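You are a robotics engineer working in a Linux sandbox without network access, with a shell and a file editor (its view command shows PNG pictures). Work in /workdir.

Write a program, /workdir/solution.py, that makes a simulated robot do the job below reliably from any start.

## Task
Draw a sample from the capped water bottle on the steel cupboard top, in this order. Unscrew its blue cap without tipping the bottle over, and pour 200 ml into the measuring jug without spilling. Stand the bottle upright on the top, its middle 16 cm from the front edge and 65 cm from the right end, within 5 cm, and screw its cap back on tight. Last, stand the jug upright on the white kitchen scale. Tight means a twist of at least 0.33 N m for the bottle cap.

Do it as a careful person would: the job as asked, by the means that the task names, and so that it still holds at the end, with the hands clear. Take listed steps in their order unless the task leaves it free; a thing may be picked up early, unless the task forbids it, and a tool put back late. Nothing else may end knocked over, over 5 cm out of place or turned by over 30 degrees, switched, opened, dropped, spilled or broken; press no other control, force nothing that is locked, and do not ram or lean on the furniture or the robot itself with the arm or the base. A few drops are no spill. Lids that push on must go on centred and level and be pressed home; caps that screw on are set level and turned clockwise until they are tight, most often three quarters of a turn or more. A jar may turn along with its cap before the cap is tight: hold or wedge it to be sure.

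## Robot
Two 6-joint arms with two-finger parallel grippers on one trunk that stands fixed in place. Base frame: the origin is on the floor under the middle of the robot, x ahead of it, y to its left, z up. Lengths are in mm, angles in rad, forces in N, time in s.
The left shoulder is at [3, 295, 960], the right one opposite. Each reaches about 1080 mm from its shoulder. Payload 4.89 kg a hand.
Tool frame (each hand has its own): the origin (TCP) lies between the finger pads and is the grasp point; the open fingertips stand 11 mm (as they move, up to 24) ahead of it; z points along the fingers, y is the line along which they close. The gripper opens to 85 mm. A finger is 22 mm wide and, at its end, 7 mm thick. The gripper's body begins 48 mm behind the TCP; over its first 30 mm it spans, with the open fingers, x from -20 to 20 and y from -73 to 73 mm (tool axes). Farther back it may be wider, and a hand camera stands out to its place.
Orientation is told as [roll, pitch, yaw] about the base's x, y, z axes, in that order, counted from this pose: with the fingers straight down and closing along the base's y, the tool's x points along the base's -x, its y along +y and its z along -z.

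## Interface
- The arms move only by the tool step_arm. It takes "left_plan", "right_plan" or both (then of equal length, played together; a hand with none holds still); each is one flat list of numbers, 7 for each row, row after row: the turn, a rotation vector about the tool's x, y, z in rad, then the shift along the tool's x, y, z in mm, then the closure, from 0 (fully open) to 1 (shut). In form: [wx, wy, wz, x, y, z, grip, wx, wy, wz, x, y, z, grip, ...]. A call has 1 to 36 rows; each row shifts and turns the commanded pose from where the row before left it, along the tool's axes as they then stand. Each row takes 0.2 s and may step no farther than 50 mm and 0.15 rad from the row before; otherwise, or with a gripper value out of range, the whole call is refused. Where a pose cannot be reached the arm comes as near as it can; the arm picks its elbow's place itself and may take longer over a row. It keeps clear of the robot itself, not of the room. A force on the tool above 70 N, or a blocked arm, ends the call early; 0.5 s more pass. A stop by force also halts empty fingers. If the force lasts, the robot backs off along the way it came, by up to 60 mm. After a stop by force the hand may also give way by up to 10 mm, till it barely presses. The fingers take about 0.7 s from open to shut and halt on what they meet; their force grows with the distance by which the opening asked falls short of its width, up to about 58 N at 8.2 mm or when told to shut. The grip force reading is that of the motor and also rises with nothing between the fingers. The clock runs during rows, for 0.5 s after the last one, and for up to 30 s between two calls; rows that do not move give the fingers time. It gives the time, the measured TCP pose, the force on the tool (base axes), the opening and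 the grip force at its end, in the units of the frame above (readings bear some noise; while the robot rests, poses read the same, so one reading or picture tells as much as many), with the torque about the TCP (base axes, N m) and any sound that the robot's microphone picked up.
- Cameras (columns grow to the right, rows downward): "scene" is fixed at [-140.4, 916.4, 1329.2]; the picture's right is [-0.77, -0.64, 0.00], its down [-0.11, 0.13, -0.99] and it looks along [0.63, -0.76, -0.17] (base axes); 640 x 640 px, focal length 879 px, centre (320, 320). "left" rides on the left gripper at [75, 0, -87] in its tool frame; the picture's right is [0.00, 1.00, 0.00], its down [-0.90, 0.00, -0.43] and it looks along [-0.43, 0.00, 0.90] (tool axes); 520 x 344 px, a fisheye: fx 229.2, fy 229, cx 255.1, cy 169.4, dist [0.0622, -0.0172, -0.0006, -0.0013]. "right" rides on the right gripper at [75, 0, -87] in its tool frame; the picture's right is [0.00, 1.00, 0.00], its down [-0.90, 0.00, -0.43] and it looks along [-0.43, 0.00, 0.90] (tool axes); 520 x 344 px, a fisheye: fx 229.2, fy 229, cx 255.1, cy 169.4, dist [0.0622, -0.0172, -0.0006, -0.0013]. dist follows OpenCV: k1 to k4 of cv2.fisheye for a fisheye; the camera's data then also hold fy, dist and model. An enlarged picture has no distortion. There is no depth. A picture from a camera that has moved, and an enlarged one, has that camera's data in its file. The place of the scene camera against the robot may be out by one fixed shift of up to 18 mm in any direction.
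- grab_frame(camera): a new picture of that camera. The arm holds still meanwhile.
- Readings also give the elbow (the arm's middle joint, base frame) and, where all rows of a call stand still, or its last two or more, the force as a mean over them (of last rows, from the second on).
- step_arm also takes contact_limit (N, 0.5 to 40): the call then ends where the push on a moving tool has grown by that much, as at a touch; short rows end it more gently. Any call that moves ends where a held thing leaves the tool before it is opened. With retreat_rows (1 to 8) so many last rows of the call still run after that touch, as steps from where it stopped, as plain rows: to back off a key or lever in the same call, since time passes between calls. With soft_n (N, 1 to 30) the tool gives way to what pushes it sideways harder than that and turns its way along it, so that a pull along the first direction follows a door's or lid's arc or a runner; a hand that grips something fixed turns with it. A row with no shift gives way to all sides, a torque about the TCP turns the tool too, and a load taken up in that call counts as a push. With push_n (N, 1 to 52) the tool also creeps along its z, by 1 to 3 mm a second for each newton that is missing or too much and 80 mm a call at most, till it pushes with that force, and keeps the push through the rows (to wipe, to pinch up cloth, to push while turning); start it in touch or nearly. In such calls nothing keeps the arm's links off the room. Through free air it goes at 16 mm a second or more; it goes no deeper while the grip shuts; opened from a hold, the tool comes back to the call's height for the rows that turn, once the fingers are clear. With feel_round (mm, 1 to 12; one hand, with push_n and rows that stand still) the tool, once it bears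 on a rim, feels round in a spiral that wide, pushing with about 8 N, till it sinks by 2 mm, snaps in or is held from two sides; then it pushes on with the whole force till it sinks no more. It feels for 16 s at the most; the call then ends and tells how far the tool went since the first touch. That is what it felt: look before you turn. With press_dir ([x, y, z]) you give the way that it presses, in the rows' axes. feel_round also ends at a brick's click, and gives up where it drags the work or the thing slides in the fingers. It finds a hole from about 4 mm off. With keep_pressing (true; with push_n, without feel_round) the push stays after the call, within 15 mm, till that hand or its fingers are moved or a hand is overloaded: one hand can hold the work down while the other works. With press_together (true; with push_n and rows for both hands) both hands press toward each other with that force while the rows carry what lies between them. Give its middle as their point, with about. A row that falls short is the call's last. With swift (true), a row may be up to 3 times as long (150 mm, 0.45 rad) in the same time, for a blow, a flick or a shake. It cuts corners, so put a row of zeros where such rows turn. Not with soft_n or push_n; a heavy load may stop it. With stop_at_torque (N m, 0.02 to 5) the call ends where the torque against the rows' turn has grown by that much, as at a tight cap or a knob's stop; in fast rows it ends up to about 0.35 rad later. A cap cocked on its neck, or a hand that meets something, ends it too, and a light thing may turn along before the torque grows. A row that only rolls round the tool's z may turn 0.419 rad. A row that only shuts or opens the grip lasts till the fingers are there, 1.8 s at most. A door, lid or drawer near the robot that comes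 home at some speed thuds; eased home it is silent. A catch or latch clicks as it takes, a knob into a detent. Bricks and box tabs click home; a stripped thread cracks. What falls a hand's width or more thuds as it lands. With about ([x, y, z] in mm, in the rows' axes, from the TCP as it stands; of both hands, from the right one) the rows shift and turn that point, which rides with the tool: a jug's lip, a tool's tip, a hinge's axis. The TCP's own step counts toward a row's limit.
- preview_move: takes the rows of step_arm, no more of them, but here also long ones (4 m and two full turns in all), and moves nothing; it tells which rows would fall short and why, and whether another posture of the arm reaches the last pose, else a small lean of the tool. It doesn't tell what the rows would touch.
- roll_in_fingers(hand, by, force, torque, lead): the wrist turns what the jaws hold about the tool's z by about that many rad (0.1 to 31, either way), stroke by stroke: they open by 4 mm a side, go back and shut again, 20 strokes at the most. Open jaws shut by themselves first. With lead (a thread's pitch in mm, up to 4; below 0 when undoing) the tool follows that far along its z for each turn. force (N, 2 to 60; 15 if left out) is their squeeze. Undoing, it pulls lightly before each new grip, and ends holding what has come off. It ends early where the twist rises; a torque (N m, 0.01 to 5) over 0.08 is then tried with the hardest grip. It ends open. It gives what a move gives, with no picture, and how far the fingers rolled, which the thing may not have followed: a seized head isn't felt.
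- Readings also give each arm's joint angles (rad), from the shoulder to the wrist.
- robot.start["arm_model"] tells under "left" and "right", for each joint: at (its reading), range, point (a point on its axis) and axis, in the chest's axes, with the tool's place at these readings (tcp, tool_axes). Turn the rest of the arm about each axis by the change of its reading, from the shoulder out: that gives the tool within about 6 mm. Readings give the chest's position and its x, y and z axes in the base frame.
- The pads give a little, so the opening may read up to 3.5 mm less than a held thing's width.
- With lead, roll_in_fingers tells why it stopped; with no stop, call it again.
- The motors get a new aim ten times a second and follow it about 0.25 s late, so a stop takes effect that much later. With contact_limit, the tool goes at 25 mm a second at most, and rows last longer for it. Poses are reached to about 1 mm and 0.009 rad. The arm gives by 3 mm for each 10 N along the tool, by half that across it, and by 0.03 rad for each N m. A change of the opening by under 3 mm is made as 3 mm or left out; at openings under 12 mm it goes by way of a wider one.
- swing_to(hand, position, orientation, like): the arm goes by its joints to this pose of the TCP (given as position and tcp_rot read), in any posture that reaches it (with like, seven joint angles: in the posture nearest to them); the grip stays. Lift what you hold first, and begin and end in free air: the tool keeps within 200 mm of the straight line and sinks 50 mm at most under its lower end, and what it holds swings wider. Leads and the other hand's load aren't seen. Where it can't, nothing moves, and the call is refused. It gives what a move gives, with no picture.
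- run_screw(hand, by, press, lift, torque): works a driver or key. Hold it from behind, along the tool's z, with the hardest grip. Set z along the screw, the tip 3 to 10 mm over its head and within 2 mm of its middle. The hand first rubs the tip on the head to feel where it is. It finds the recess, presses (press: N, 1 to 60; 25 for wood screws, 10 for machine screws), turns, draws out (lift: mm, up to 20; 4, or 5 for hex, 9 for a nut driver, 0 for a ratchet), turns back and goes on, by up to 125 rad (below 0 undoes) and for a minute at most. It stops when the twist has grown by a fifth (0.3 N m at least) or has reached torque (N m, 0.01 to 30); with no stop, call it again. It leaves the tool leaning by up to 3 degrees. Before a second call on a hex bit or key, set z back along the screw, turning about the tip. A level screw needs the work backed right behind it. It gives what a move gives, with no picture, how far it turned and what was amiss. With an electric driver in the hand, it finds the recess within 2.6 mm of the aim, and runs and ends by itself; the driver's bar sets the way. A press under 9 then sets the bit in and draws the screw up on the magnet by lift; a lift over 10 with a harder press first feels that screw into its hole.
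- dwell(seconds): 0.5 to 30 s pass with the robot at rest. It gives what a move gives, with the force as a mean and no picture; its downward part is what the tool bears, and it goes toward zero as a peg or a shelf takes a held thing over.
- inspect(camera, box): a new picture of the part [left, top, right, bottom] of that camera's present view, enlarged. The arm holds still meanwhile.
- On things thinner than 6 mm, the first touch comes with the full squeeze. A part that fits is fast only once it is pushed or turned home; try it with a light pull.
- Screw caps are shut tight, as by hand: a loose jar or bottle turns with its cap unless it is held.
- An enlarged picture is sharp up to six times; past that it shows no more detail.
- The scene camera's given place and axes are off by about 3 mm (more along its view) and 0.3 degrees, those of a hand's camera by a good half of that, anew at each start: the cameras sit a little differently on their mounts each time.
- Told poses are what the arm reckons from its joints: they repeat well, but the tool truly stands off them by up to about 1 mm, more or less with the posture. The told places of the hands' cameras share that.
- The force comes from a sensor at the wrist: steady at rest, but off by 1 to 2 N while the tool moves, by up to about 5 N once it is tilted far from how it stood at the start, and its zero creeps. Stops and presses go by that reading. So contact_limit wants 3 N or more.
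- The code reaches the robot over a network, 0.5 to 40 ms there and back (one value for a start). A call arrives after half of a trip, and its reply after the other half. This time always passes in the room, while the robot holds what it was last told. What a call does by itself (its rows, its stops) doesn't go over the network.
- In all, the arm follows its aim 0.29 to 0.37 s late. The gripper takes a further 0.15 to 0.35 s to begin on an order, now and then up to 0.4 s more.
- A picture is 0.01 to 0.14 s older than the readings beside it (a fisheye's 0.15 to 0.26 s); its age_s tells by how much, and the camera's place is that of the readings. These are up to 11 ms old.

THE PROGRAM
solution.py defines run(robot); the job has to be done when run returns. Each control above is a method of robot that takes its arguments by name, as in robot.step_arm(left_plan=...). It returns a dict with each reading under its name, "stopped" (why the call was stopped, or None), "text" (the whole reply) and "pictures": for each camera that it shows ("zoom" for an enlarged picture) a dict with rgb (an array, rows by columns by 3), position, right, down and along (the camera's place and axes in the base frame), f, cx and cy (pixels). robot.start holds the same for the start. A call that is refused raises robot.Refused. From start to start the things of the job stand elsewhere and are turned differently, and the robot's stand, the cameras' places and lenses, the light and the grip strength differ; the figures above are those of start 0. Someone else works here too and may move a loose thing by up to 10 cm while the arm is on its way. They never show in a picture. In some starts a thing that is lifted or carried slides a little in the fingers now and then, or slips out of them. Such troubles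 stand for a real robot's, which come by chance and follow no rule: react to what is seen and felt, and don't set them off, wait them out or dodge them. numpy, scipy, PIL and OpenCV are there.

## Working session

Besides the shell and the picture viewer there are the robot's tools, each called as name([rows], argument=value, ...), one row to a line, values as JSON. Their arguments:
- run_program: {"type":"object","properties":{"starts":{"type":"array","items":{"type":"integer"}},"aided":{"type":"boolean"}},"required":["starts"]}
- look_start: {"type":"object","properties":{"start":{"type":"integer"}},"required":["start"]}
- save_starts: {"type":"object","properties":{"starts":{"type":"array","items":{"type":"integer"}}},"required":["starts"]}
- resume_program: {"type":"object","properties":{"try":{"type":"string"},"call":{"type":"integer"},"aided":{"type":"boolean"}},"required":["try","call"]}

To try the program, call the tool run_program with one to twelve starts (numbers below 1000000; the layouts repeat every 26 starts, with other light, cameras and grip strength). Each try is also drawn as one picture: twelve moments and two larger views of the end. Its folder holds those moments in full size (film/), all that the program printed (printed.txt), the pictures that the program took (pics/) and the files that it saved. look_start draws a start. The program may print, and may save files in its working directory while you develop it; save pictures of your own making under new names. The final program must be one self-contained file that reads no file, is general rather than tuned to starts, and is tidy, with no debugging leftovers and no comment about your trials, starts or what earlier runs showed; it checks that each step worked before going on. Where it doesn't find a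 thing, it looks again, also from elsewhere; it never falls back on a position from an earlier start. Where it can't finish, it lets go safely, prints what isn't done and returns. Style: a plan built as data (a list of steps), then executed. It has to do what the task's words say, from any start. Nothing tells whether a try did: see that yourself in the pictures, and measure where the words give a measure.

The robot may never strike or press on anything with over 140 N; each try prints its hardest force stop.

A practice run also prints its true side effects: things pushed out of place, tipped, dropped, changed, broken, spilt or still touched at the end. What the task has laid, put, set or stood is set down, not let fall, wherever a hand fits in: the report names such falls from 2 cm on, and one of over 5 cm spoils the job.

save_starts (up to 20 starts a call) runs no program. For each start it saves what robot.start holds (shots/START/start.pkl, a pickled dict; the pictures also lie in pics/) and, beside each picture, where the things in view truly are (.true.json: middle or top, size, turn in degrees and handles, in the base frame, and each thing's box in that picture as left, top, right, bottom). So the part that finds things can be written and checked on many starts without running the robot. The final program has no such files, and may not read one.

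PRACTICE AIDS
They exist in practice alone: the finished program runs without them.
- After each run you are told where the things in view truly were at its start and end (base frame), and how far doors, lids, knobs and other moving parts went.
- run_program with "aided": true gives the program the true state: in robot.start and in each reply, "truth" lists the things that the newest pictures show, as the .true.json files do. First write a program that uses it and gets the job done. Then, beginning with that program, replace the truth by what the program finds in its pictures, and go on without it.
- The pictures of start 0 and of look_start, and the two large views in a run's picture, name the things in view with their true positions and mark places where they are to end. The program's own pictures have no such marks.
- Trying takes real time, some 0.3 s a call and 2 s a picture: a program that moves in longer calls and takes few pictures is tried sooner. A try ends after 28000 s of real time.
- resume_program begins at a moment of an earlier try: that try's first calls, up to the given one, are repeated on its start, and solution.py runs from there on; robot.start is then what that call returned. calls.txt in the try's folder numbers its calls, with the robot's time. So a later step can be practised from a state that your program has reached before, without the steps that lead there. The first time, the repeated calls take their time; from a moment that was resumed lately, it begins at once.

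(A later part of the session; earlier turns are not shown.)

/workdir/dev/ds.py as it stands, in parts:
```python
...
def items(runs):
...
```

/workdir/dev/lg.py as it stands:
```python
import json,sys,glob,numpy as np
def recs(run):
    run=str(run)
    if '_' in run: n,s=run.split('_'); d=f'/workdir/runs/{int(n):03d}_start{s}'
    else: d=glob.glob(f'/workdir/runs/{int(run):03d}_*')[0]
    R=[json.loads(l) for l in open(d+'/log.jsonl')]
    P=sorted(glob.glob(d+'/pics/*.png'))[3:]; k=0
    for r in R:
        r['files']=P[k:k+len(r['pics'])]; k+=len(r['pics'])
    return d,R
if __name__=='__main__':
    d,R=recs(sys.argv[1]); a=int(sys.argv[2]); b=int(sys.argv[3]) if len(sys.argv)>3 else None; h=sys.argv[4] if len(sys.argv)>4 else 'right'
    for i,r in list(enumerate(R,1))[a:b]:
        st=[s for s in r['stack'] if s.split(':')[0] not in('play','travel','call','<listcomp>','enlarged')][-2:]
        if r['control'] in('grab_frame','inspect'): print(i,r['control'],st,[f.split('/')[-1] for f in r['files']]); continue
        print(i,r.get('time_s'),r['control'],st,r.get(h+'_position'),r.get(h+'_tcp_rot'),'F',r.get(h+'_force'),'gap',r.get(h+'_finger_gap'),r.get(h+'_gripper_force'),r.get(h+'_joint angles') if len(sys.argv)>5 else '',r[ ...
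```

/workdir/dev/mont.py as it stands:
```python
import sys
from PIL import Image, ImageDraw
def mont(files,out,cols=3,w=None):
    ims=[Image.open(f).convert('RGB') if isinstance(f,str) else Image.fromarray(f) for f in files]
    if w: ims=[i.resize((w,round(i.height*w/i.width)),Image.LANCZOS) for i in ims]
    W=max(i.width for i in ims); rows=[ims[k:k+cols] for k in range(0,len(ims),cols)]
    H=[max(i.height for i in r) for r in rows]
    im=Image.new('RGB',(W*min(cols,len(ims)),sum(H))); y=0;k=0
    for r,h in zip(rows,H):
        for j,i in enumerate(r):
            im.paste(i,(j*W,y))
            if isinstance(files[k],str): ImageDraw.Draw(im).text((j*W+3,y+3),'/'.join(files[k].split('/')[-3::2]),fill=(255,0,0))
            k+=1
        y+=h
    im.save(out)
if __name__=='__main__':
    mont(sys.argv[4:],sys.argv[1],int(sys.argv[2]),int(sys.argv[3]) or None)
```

View /workdir/start0/pics/000_scene.png

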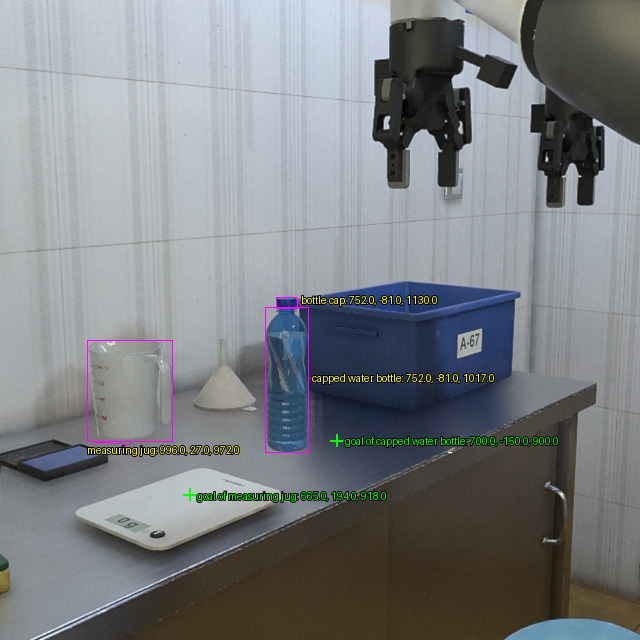

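```bash
cd /workdir/dev; for f in t5 t6 t7 t8 t9 t10 t11 t2 t3 t4; do echo "#### $f"; cat $f.py; done; python ds.py; ls ../runs | tail -40
```

```text
#### t5
from ds import *
D=items(list(G)); L=np.arange(100,210,.25); ims=[]
for run in G:
    out=[];cs=[]
    for it in D:
        if it['run']==run and it['name']=='take_bottle' and it['k']<3:
            f,y=foot(it,'capped water bottle'); c=C(it)
            b,n=BOTTLE.fit([c],Body(f,np.eye(3)),[5,5,3,.3,.3,0],4)
            s=water_line_strength(c,b,L); cs.append((L,s)); lv=L[s.argmax()]; out+=[(b.position-f).round(1),round(n),lv,round(volume_under(lv,0))]
    print(run,G[run],*out,G[run]-out[-1]); ims.append(plot(cs,run))
mont(ims,'/tmp/a.png',3)
#### t6
from ds import *
import ds
D=items(list(G)); ims=[]
PL=np.array([[0,0,1.],[0,-1,0],[1,0,0]])  # bottle axes in tool: z along tool x, y along -tool y, x along tool z
for run in G:
    out=[];cs=[]; holds=[]
    for it in D:
        if it['run']!=run: continue
        key=(it['name'],it['k'])
        if key in (('take_bottle',1),('take_bottle',2),('let_go_of_bottle',1)):
            f,y=foot(it,'capped water bottle'); c=C(it)
            b,n=BOTTLE.fit([c],Body(f,np.eye(3)),[5,5,3,.3,.3,0],4)
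            L=np.arange(50,210,.25); s=water_line_strength(c,b,L); v=volume_under(L[s.argmax()],0)
            out.append(f'S {v:.0f}')
        if it['name']=='pour' and it['k']>=3:
            c=C(it); t=it['left']
            b,n=BOTTLE.fit([c],Body(t.to_base([-WAIST_Z,0,0]),t.axes@PL,.89),[4,2,4,2,2,.05],6)
            tilt=lean(b.axes[:,2]); vs=np.arange(150,570,2.); L=np.arange(level_of(150,tilt)-3,level_of(565,tilt)+3,.25)
            holds.append([*t.to_local(b.to_base([0,0,WAIST_Z])),*(b.axes[:,2]@t.axes)[1:]*57.3,b.squeeze,n])
            r=[]
            for sq in (True,False):
                ds.SQ=sq; s=water_line_strength(c,b,L); r.append((volume_under(L[s.argmax()],tilt),s.max()))
                if sq and tilt<80: cs.append((np.array([volume_under(l,tilt) for l in L]),s))
            out.append(f'{tilt:.1f}:{r[0][0]:.0f}/{r[1][0]:.0f}')
    print(run,G[run],' '.join(out)); print('      ',np.mean(holds,0).round(2),np.std(holds,0).round(2)); ims.append(plot(cs,run))
mont(ims,'/tmp/a.png',3)
#### t7
from ds import *
import time
D=items(OLD); WA=np.array([830.,0,900])
def jt(it):
    f,y=foot(it,'measuring jug'); return f-15*heading(y),y
for run in OLD:
    I=[i for i in D if i['run']==run]; g=lambda n,k:[i for i in I if (i['name'],i['k'])==(n,k)]
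    s=run+' '; t=time.time()
    for its,half in [(g('survey',2)+g('survey',3),300),(g('survey',3),300),(g('survey',5),130),(g('pour/look_at_jug',1),130),(g('pour/look_at_jug',2),130),(g('take_jug/look_at_jug',2),130),(g('stand_jug_on_scale/look_at_jug',1),130)]:
        if not its: continue
        f,y=jt(its[-1]); j,q=JUG_RIM.find([C(i) for i in its],WA if half>200 else at_height(f+[20,30,0],900),half,range(0,360,10))
        s+='|%5.1f %5.1f %4.0f %.2f'%(*(j.foot-f)[:2],wrapped(j.yaw-y),q)
    print(s,round(time.time()-t,1))
#### t8
from ds import *
import time,ds
D=items(OLD); ims=[]
for run in OLD:
    I=[i for i in D if i['run']==run]; g=lambda n,k:[i for i in I if (i['name'],i['k'])==(n,k)]
    s=run+' '; t=time.time()
    pan=np.array(I[0]['T']['kitchen scale pan']['top']); cor=at_height(pan-[125,994,0],900)
    c,q=TOP_CORNER.find([C(g('survey',1)[0])],np.array([600.,-750,900]),300,range(-12,13,2)); s+='%5.1f %5.1f %4.1f %.2f  '%(*(c.foot-cor)[:2],c.yaw,q)
    for its in [g('survey',2),g('survey',4),g('take_jug',1),g('stand_jug_on_scale',4)]:
        if not its: continue
        j,q=SCALE_EDGE.find([C(i) for i in its],np.array([800.,100,900]),300,range(-90,90,3))
        s+='|%5.1f %5.1f %4.1f %.2f'%(*(j.foot-pan)[:2],j.yaw,q)
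    if len(ims)<8:
        im=u8(plane(C(g('survey',4)[0]),pan,150,1.5)).copy()
        for p in scale_edge()+[0,18,0]: cv2.circle(im,(int((p[0]+150)*1.5),int((150-p[1])*1.5)),1,(255,0,0),-1)
        ims.append(im)
    print(s,round(time.time()-t,1))
mont(ims,'/tmp/a.png',4)
#### t9
from ds import *
import time,ds
D=items(OLD)
for run in OLD:
    I=[i for i in D if i['run']==run]; g=lambda n,k:[i for i in I if (i['name'],i['k'])==(n,k)]
    s=run+' '; t=time.time()
    for its in [g('survey',2)+g('survey',3),g('survey',2),g('take_bottle',1),g('take_bottle',2),g('let_go_of_bottle',1)]:
        if not its: continue
        f,y=foot(its[0],'capped water bottle')
        b,q=find_bottle([C(i) for i in its],*((np.array([830.,0,900]),300) if its[0]['name']=='survey' else (f+[22,-33,0],130)))
        s+='|%5.1f %5.1f %4.1f %3.0f'%(*(b.position-f),q)
    print(s,round(time.time()-t,1))
#### t10
from ds import *
D=items(['13_9','13_11','13_22','11_3']); ims=[]
for it in D:
    if (it['name'],it['k'])==('let_go_of_bottle',1) or (it['run']=='13_22' and (it['name'],it['k'])==('take_bottle',2)):
        f,y=foot(it,'capped water bottle'); c=C(it)
        b,q=find_bottle([c],f+[22,-33,0],130); pts,g,w=BOTTLE.debug
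        im=cv2.resize(u8(c.rgb),None,fx=2,fy=2)
        for u in c.pixels(b.to_base(pts[w>0])): cv2.circle(im,tuple((u*2).astype(int)),1,(255,0,0),-1)
        ims.append(im[:,340:700]); print(it['run'],b.position-f,it['now'].get('capped water bottle'))
mont(ims,'/tmp/a.png',5)
#### t11
from ds import *
D=items(OLD)
for run in OLD:
    I=[i for i in D if i['run']==run]; g=lambda n,k:[i for i in I if (i['name'],i['k'])==(n,k)]
    s=run+' '; r=[]
    for k in (1,2):
        it=g('unscrew_cap/centre_over',k)[0]; f,y=foot(it,'bottle cap')
        b,q=CAP.fit([C(it)],Body(f+[3,2,0],np.eye(3)),(10,10,.1,.05,.05,0),8); r.append(b.position-f); s+='|%5.1f %5.1f %3.0f'%(*((b.position-f)@it['right'].axes)[:2],q)
    s+=' cap %5.1f %5.1f '%tuple(np.mean(r,0)[:2]); r=[]
    for k in (1,2):
        it=g('screw_cap_on/centre_over',k)
        if not it: break
        it=it[0]; f,y=foot(it,'capped water bottle'); ax=turn(UP,bearing(it['left'].axes[:,2]))
        b,q=BOTTLE.fit([C(it)],Body(f+[2,-2,0],ax,.89),(5,5,.1,.05,.05,.04),5); m=b.to_base(UP*234)-f; r.append(m); s+='|%5.1f %5.1f %.2f %3.0f'%(*(m@it['right'].axes)[:2],b.squeeze,q)
    if r: s+=' mouth %5.1f %5.1f '%tuple(np.mean(r,0)[:2])
    print(s)
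#### t2
from ds import *
D=items(OLD); ims=[]
acc={}
for it in D:
    key=(it['name'],it['k'])
    if key in (('take_bottle',1),('take_bottle',2),('pour',1),('stand_bottle/set_bottle_down',2)) and 'capped water bottle' in it['now']:
        f,y=foot(it,'capped water bottle'); c=C(it)
        d=unit(at_height(f-c.pose.position,0)); r=np.cross(d,UP); dist=apart(f,c.pose.position)
        H,Rr=np.meshgrid(np.arange(245,-10,-.25),np.arange(-45,45,.25),indexing='ij')
        # tangent points of upright cylinders
        P=f+H[...,None]*UP+(Rr*np.sqrt(1-(Rr/dist)**2))[...,None]*r-(Rr**2/dist)[...,None]*d
        acc.setdefault(key,[]).append(c.sample(c.rgb,P))
for k,v in acc.items():
    im=u8(np.median(v,0)).copy()
    for h in range(0,240,10):
        y=int((245-h)*4); cv2.line(im,(0,y),(15,y),(255,255,0)); cv2.putText(im,str(h),(16,y+4),0,.4,(255,255,0))
    for h in np.arange(0,234,1.5):
        for s in(-1,1): cv2.circle(im,(int((45+s*bottle_radius(h))*4),int((245-h)*4)),0,(255,0,0),-1)
    ims.append(im)
mont(ims,'/tmp/a.png',4)
#### t3
from ds import *
D=[it for it in items(OLD) if (it['name'],it['k']) in (('take_bottle',1),('take_bottle',2),('let_go_of_bottle',1))]
for it in D: it['c']=C(it)
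H=np.array([0,3,7,12,20,35,50,65,80,92,100,108,116,124,132,140,148,156,164,172,180,186,192,198,204,209,212,222,234.])
R=np.interp(H,[0,5,12,95,115,132,150,172,182,193,204,212,234],[22,28,31.5,31.5,28.5,25.5,28,31.8,31,27,19,12.5,12.5])
for itn in range(5):
    S=Solid(np.c_[H,R],CYAN); hs=[];gs=[];err=[]
    for it in D:
        f,y=foot(it,'capped water bottle')
        p,L=S.fit([it['c']],Pose(f,np.eye(3)),[.25,.25,.15,.02,.02],4)
        pts,g,w=S.debug; hs+=list(pts[w>0,2]); gs+=list(g[w>0]); err.append([*(p.position-f),L])
    hs=np.array(hs);gs=np.array(gs)
    for k,h in enumerate(H):
        W=np.interp(hs,H,np.eye(len(H))[k])
        if W.sum()>20: R[k]+=1.3*(W*gs).sum()/W.sum()
    print(np.mean(err,0).round(2),np.std(err,0).round(2),gs.std().round(2))
print([(h,round(r,1)) for h,r in zip(H.tolist(),R.tolist())])
print(np.trapezoid(np.pi*(np.interp(np.arange(1,234,.5),H,R)-.5)**2,dx=.5)/1000)
#### t4
from ds import *
from lg import recs
D=[it for it in items(OLD) if it['run'] in('11_0','12_5','13_7','13_9','13_16','13_22') and (it['name'],it['k']) in (('take_bottle',3),('pour',1),('stand_bottle/set_bottle_down',2),('screw_cap_on/centre_over',1),('screw_cap_on/centre_over',2),('unscrew_cap/centre_over',2))]
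def fit(c,pose,free):
    E=colour_edges(c,CYAN); S=BOTTLE; q=np.array([0,0,0,0,0,1,.92])
    def gaps(q,E):
        po=Pose(pose.to_base(q[:3]),pose.axes@Rotation.from_rotvec([*np.radians(q[3:5]),0]).as_matrix()); sc=np.array([q[5],q[6],1])
        pts=S.graze(po.to_local(E[:,0])/sc,unit(E[:,1]@po.axes/sc)); g=S.distance(pts)
        n=np.stack([S.distance(pts+s)-S.distance(pts-s) for s in .5*np.eye(3)],-1)
        return g,np.sum(n*unit(E[:,2]@po.axes),1)
    for win in (4,2.5,1.5,1):
        g,f=gaps(q,E); e=E[(abs(g)<win)&(f>.8)]
        q0=np.array([0,0,0,0,0,1,.92])
        q=optimize.least_squares(lambda q:np.r_[gaps(q,e)[0],(q-q0)/free],q,loss='soft_l1',f_scale=.3,diff_step=None,jac=lambda q:np.stack([(np.r_[gaps(q+d,e)[0],(q+d-q0)/free]-np.r_[gaps(q-d,e)[0],(q-d-q0)/free])/(2*d.sum()) for d in np.diag([.2,.2,.2,.1,.1,.005,.005])],1),max_nfev=6).x
    return q,len(e),gaps(q,e)[0].std()
for it in D:
    f,y=foot(it,'capped water bottle'); yaw=bearing(it['left'].axes[:,2]); r=recs(it['run'])[1][:it['call']]; r=[x for x in r if x.get('left_finger_gap')][-1]
    q,n,sd=fit(C(it),Pose(f,turn(UP,yaw)),np.array([1,1,.5,.05,.05,.1,.1]))
    print(it['run'],it['name'][:22],it['k'],q.round(3)[[0,1,2,5,6]],n,sd.round(2),r['left_finger_gap'],r['left_gripper_force'])
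Counter({('survey', 1): 18, ('survey', 2): 18, ('survey', 3): 18, ('survey', 4): 18, ('survey', 5): 18, ('take_bottle', 1): 18, ('take_bottle', 2): 18, ('take_bottle', 3): 18, ('unscrew_cap/centre_over', 1): 18, ('unscrew_cap/centre_over', 2): 18, ('unscrew_cap', 1): 18, ('unscrew_cap', 2): 18, ('pour/look_at_jug', 1): 16, ('pour', 1): 16, ('pour', 2): 16, ('pour', 3): 15, ('pour', 4): 15, ('pour', 5): 15, ('pour', 6): 15, ('pour/look_at_jug', 2): 15, ('pour', 7): 15, ('pour', 8): 15, ('pour', 9): 15, ('pour', 10): 15, ('pour', 11): 15, ('stand_bottle/look_at_jug', 1): 15, ('stand_bottle', 1): 15, ('stand_bottle/set_bottle_down', 1): 15, ('stand_bottle/set_bottle_down', 2): 15, ('screw_cap_on', 1): 15, ('screw_cap_on/centre_over', 1): 15, ('screw_cap_on/centre_over', 2): 15, ('screw_cap_on', 2): 15, ('screw_cap_on', 3): 15, ('screw_cap_on', 4): 15, ('let_go_of_bottle', 1): 15, ('take_jug/look_at_jug', 1): 15, ('take_jug', 1): 15, ('take_jug', 2): 15, ('take_jug/look_at_jug', 2): 15, ('take_jug', 3): 15, ('stand_jug_on_scale', 1): 15, ('stand_jug_on_scale', 2): 15, ('stand_jug_on_scale', 3): 15, ('stand_jug_on_scale', 4): 15, ('stand_jug_on_scale', 5): 15, ('stand_jug_on_scale', 6): 15, ('unscrew_cap/put_cap_down', 1): 14, ('unscrew_cap/put_cap_down', 2): 14, ('pour', 12): 12, ('screw_cap_on/pick_up_cap', 1): 12, ('screw_cap_on/pick_up_cap', 2): 12, ('screw_cap_on/pick_up_cap', 3): 12, ('screw_cap_on/pick_up_cap', 4): 12, ('screw_cap_on/pick_up_cap', 5): 12, ('screw_cap_on', 5): 12, ('screw_cap_on', 6): 12, ('stand_jug_on_scale/look_at_jug', 1): 12, ('bring_bottle_into_reach', 1): 5, ('bring_bottle_into_reach/set_bottle_down', 1): 5, ('bring_bottle_into_reach/set_bottle_down', 2): 5, ('unscrew_cap', 3): 4})
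003_start2
004_start2
005_start2
006_start2
007_start2
008_start0
009_start0
010_start0
011_start0
011_start1
011_start3
011_start4
012_start1
012_start5
012_start6
013_start10
013_start11
013_start12
013_start13
013_start16
013_start18
013_start20
013_start21
013_start22
013_start7
013_start8
013_start9
014_start11
015_start11
016_start11
017_start11
018_start22
019_start22
```

```bash
cd /workdir/runs/013_start22; ls; cat printed.txt; cd /workdir/dev; python - <<'E'
from ds import *
D=items(['13_22'])
print([(i['name'].split('/')[-1],i['k']) for i in D])
sel=[i for i in D if i['name'].startswith(('survey','take_jug','stand_jug','stand_bottle/look'))]
mont([i['file'] for i in sel],'/tmp/a.png',5,320)
E
```

```text
calls.txt
film
film.png
log.jsonl
pics
printed.txt
solution.py
== find the things on the top 0.0
== take hold of the bottle 15.9
== bring the cap into the right hand's reach 28.6
== unscrew the cap 28.6
it has come off its thread and is still held -8.901
cap down True [-0.6  0.5 -0.7] 30.8
== pour the sample into the jug 112.7
weight 5.489999999999999
weight 5.859999999999999
way -10 0 0 [np.float64(61.629704960773324), np.float64(72.23569135674416)]
flow [4.14, 3.94, 3.88] 81.97859086816848 81.90908871520952
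flow [2.8, 2.66, 2.61] 84.90067562333569 84.58522270064991
flow [3.02, 2.99, 2.99] 85.70281653651881 85.68444532289195
weight 3.76
== stand the bottle on its place 224.3
touched True [-0.3 -0.5  0.4]
== screw the cap on tight 242.2
cap gap 30.8
touched True [ 750.6 -201.4 1159.2]
the twist at the wrist rose to the torque asked for 5.777 [ 749.6 -199.7 1148.6] 0.093
twist [0.55] 23.9
== let go of the bottle 345.1
== take hold of the jug 361.4
rim grasp (110, -90, 55) 102.0 37.87646394976082
touched False
gap 6.4 54.1
== stand the jug on the scale 378.1
weight 3.93 6.4
touched True [-0.41033938 -0.93182071 -0.1       ]
The job is done.
[('survey', 1), ('survey', 2), ('survey', 3), ('survey', 4), ('survey', 5), ('take_bottle', 1), ('take_bottle', 2), ('take_bottle', 3), ('centre_over', 1), ('centre_over', 2), ('unscrew_cap', 1), ('unscrew_cap', 2), ('put_cap_down', 1), ('put_cap_down', 2), ('look_at_jug', 1), ('pour', 1), ('pour', 2), ('pour', 3), ('pour', 4), ('pour', 5), ('pour', 6), ('look_at_jug', 2), ('pour', 7), ('pour', 8), ('pour', 9), ('pour', 10), ('pour', 11), ('pour', 12), ('look_at_jug', 1), ('stand_bottle', 1), ('set_bottle_down', 1), ('set_bottle_down', 2), ('centre_over', 1), ('centre_over', 2), ('pick_up_cap', 1), ('pick_up_cap', 2), ('pick_up_cap', 3), ('pick_up_cap', 4), ('pick_up_cap', 5), ('screw_cap_on', 1), ('screw_cap_on', 2), ('screw_cap_on', 3), ('screw_cap_on', 4), ('screw_cap_on', 5), ('screw_cap_on', 6), ('let_go_of_bottle', 1), ('look_at_jug', 1), ('take_jug', 1), ('take_jug', 2), ('look_at_jug', 2), ('take_jug', 3), ('look_at_jug', 1), ('stand_jug_on_scale', 1), ('stand_jug_on_scale', 2), ('stand_jug_on_scale', 3), ('stand_jug_on_scale', 4), ('stand_jug_on_scale', 5), ('stand_jug_on_scale', 6)]
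```

View /tmp/a.png

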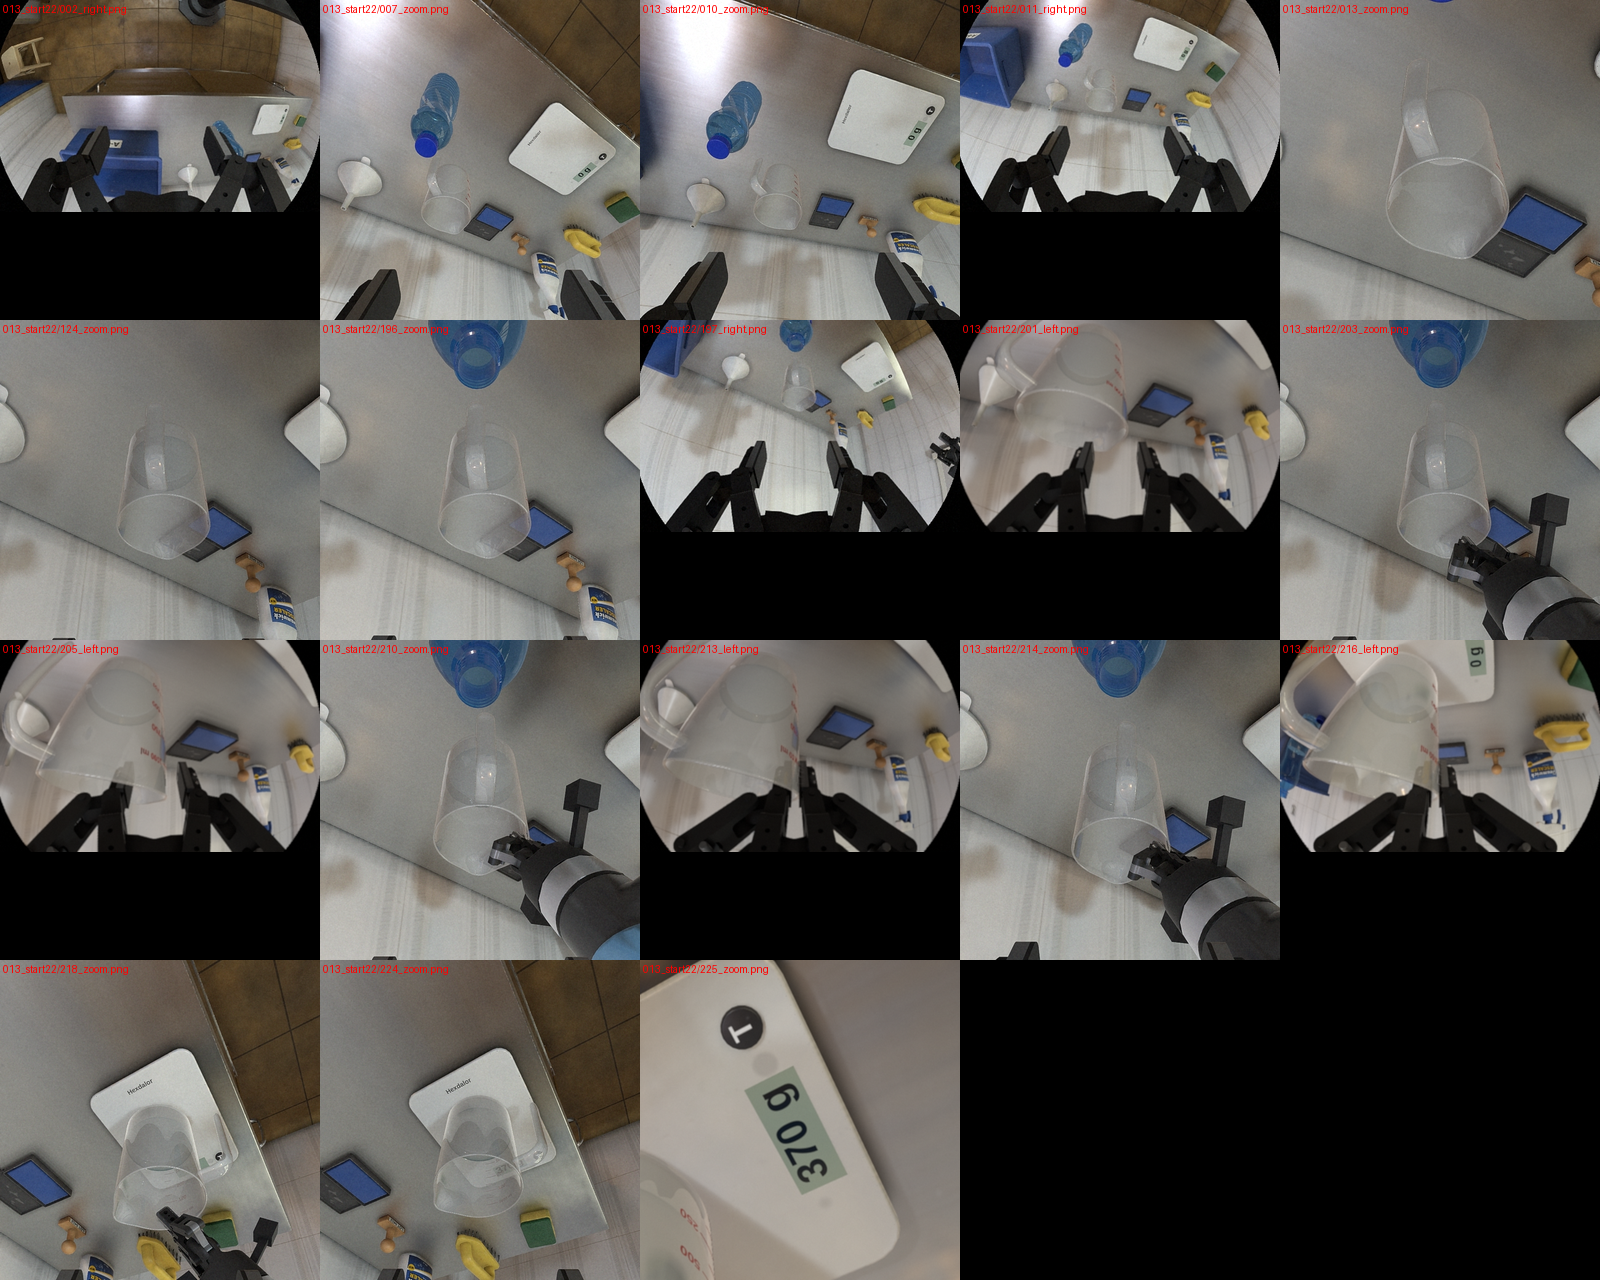

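```bash
cd /workdir/runs; grep -H -i -E "slip|Could not|cap now" 01[1-3]*/printed.txt | cut -c1-260; cd ../dev; cat slip.py | head -30; python - <<'E'
from ds import *
D=items(['13_13','13_22','13_7'])
sel=[i for i in D if 'after_slip' in i['name'] or (i['run']!='13_13' and 'pick_up_cap' in i['name']) or (i['run']=='13_22' and 'let_go' in i['name'])]
print([(i['run'],i['name'].split('/')[-1],i['k'],i['T']['bottle cap']['centre'],i['T']['bottle cap']['tilt']) for i in sel])
mont([i['file'] for i in sel],'/tmp/a.png',6,260)
E
```

```text
011_start1/printed.txt:Could not pour the sample into the jug: the right hand did not get to its aim: stopped in row 9 (right hand): the held thing left the tool; the commanded pose is now the measured one
013_start18/printed.txt:Could not pour the sample into the jug: the left hand did not get to its aim: 69 mm short
013_start21/printed.txt:Could not unscrew the cap: the right hand did not get to its aim: 20 mm short
import sys,numpy as np
from lg import recs
from scipy.spatial.transform import Rotation as Ro
FD=np.diag([-1.,1,-1])
def pose(st,h): return np.array(st[h+'_position']),Ro.from_euler('xyz',st[h+'_tcp_rot']).as_matrix()@FD
if __name__=='__main__':
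  for run in sys.argv[1:]:
    d,R=recs(run); st={}; last={}; print('=====',run)
    for i,r in enumerate(R,1):
        st.update({k:v for k,v in r.items() if v is not None})
        ex=[e for e in r['extra'] if 'heard' in e or 'left the' in e]
        if ex: print(i,ex,r['stack'][-4:])
        for t in r.get('truth') or []:
            n=t['name']
            if n not in('capped water bottle','measuring jug','bottle cap'): continue
            c=np.array(t['centre']); held=None
            for h in ('left','right'):
                if h+'_position' not in st: continue
                p,A=pose(st,h)
                if st[h+'_gripper_force']>12 and np.linalg.norm(c-p)<(30 if 'cap'==n[-3:] else 100 if 'jug' in n else 45) and (h=='right')==(n[-3:]=='cap'): held=(h,(c-p)@A)
            v=held[1] if held else c
            key=(held is not None)
            if n not in last or last[n][0]!=key or np.linalg.norm(last[n][1]-v)>(1.8 if key else 3):
                if n=='bottle cap' and not key and 'left_gripper_force' in st and st['left_gripper_force']>12 and st['right_gripper_force']<12: continue
                print(i,st['time_s'],n,'HELD' if key else 'at',v.round(1),'yaw',t['yaw'],'tilt',t.get('tilt'),[s.split(':')[0] for s in r['stack']][1:3]); last[n]=(key,v)
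[('13_22', 'pick_up_cap', 1, [825.0, -306.0, 907.0], 0), ('13_22', 'pick_up_cap', 2, [825.0, -306.0, 907.0], 0), ('13_22', 'pick_up_cap', 3, [825.0, -306.0, 907.0], 0), ('13_22', 'pick_up_cap', 4, [825.0, -306.0, 907.0], 0), ('13_22', 'pick_up_cap', 5, [825.0, -307.0, 907.0], 0), ('13_22', 'let_go_of_bottle', 1, [750.0, -203.0, 1134.0], 26), ('13_7', 'pick_up_cap', 1, [776.0, -306.0, 907.0], 0), ('13_7', 'pick_up_cap', 2, [776.0, -306.0, 907.0], 0), ('13_7', 'pick_up_cap', 3, [776.0, -306.0, 907.0], 0), ('13_7', 'pick_up_cap', 4, [776.0, -306.0, 907.0], 0), ('13_7', 'pick_up_cap', 5, [776.0, -306.0, 907.0], 0)]
```

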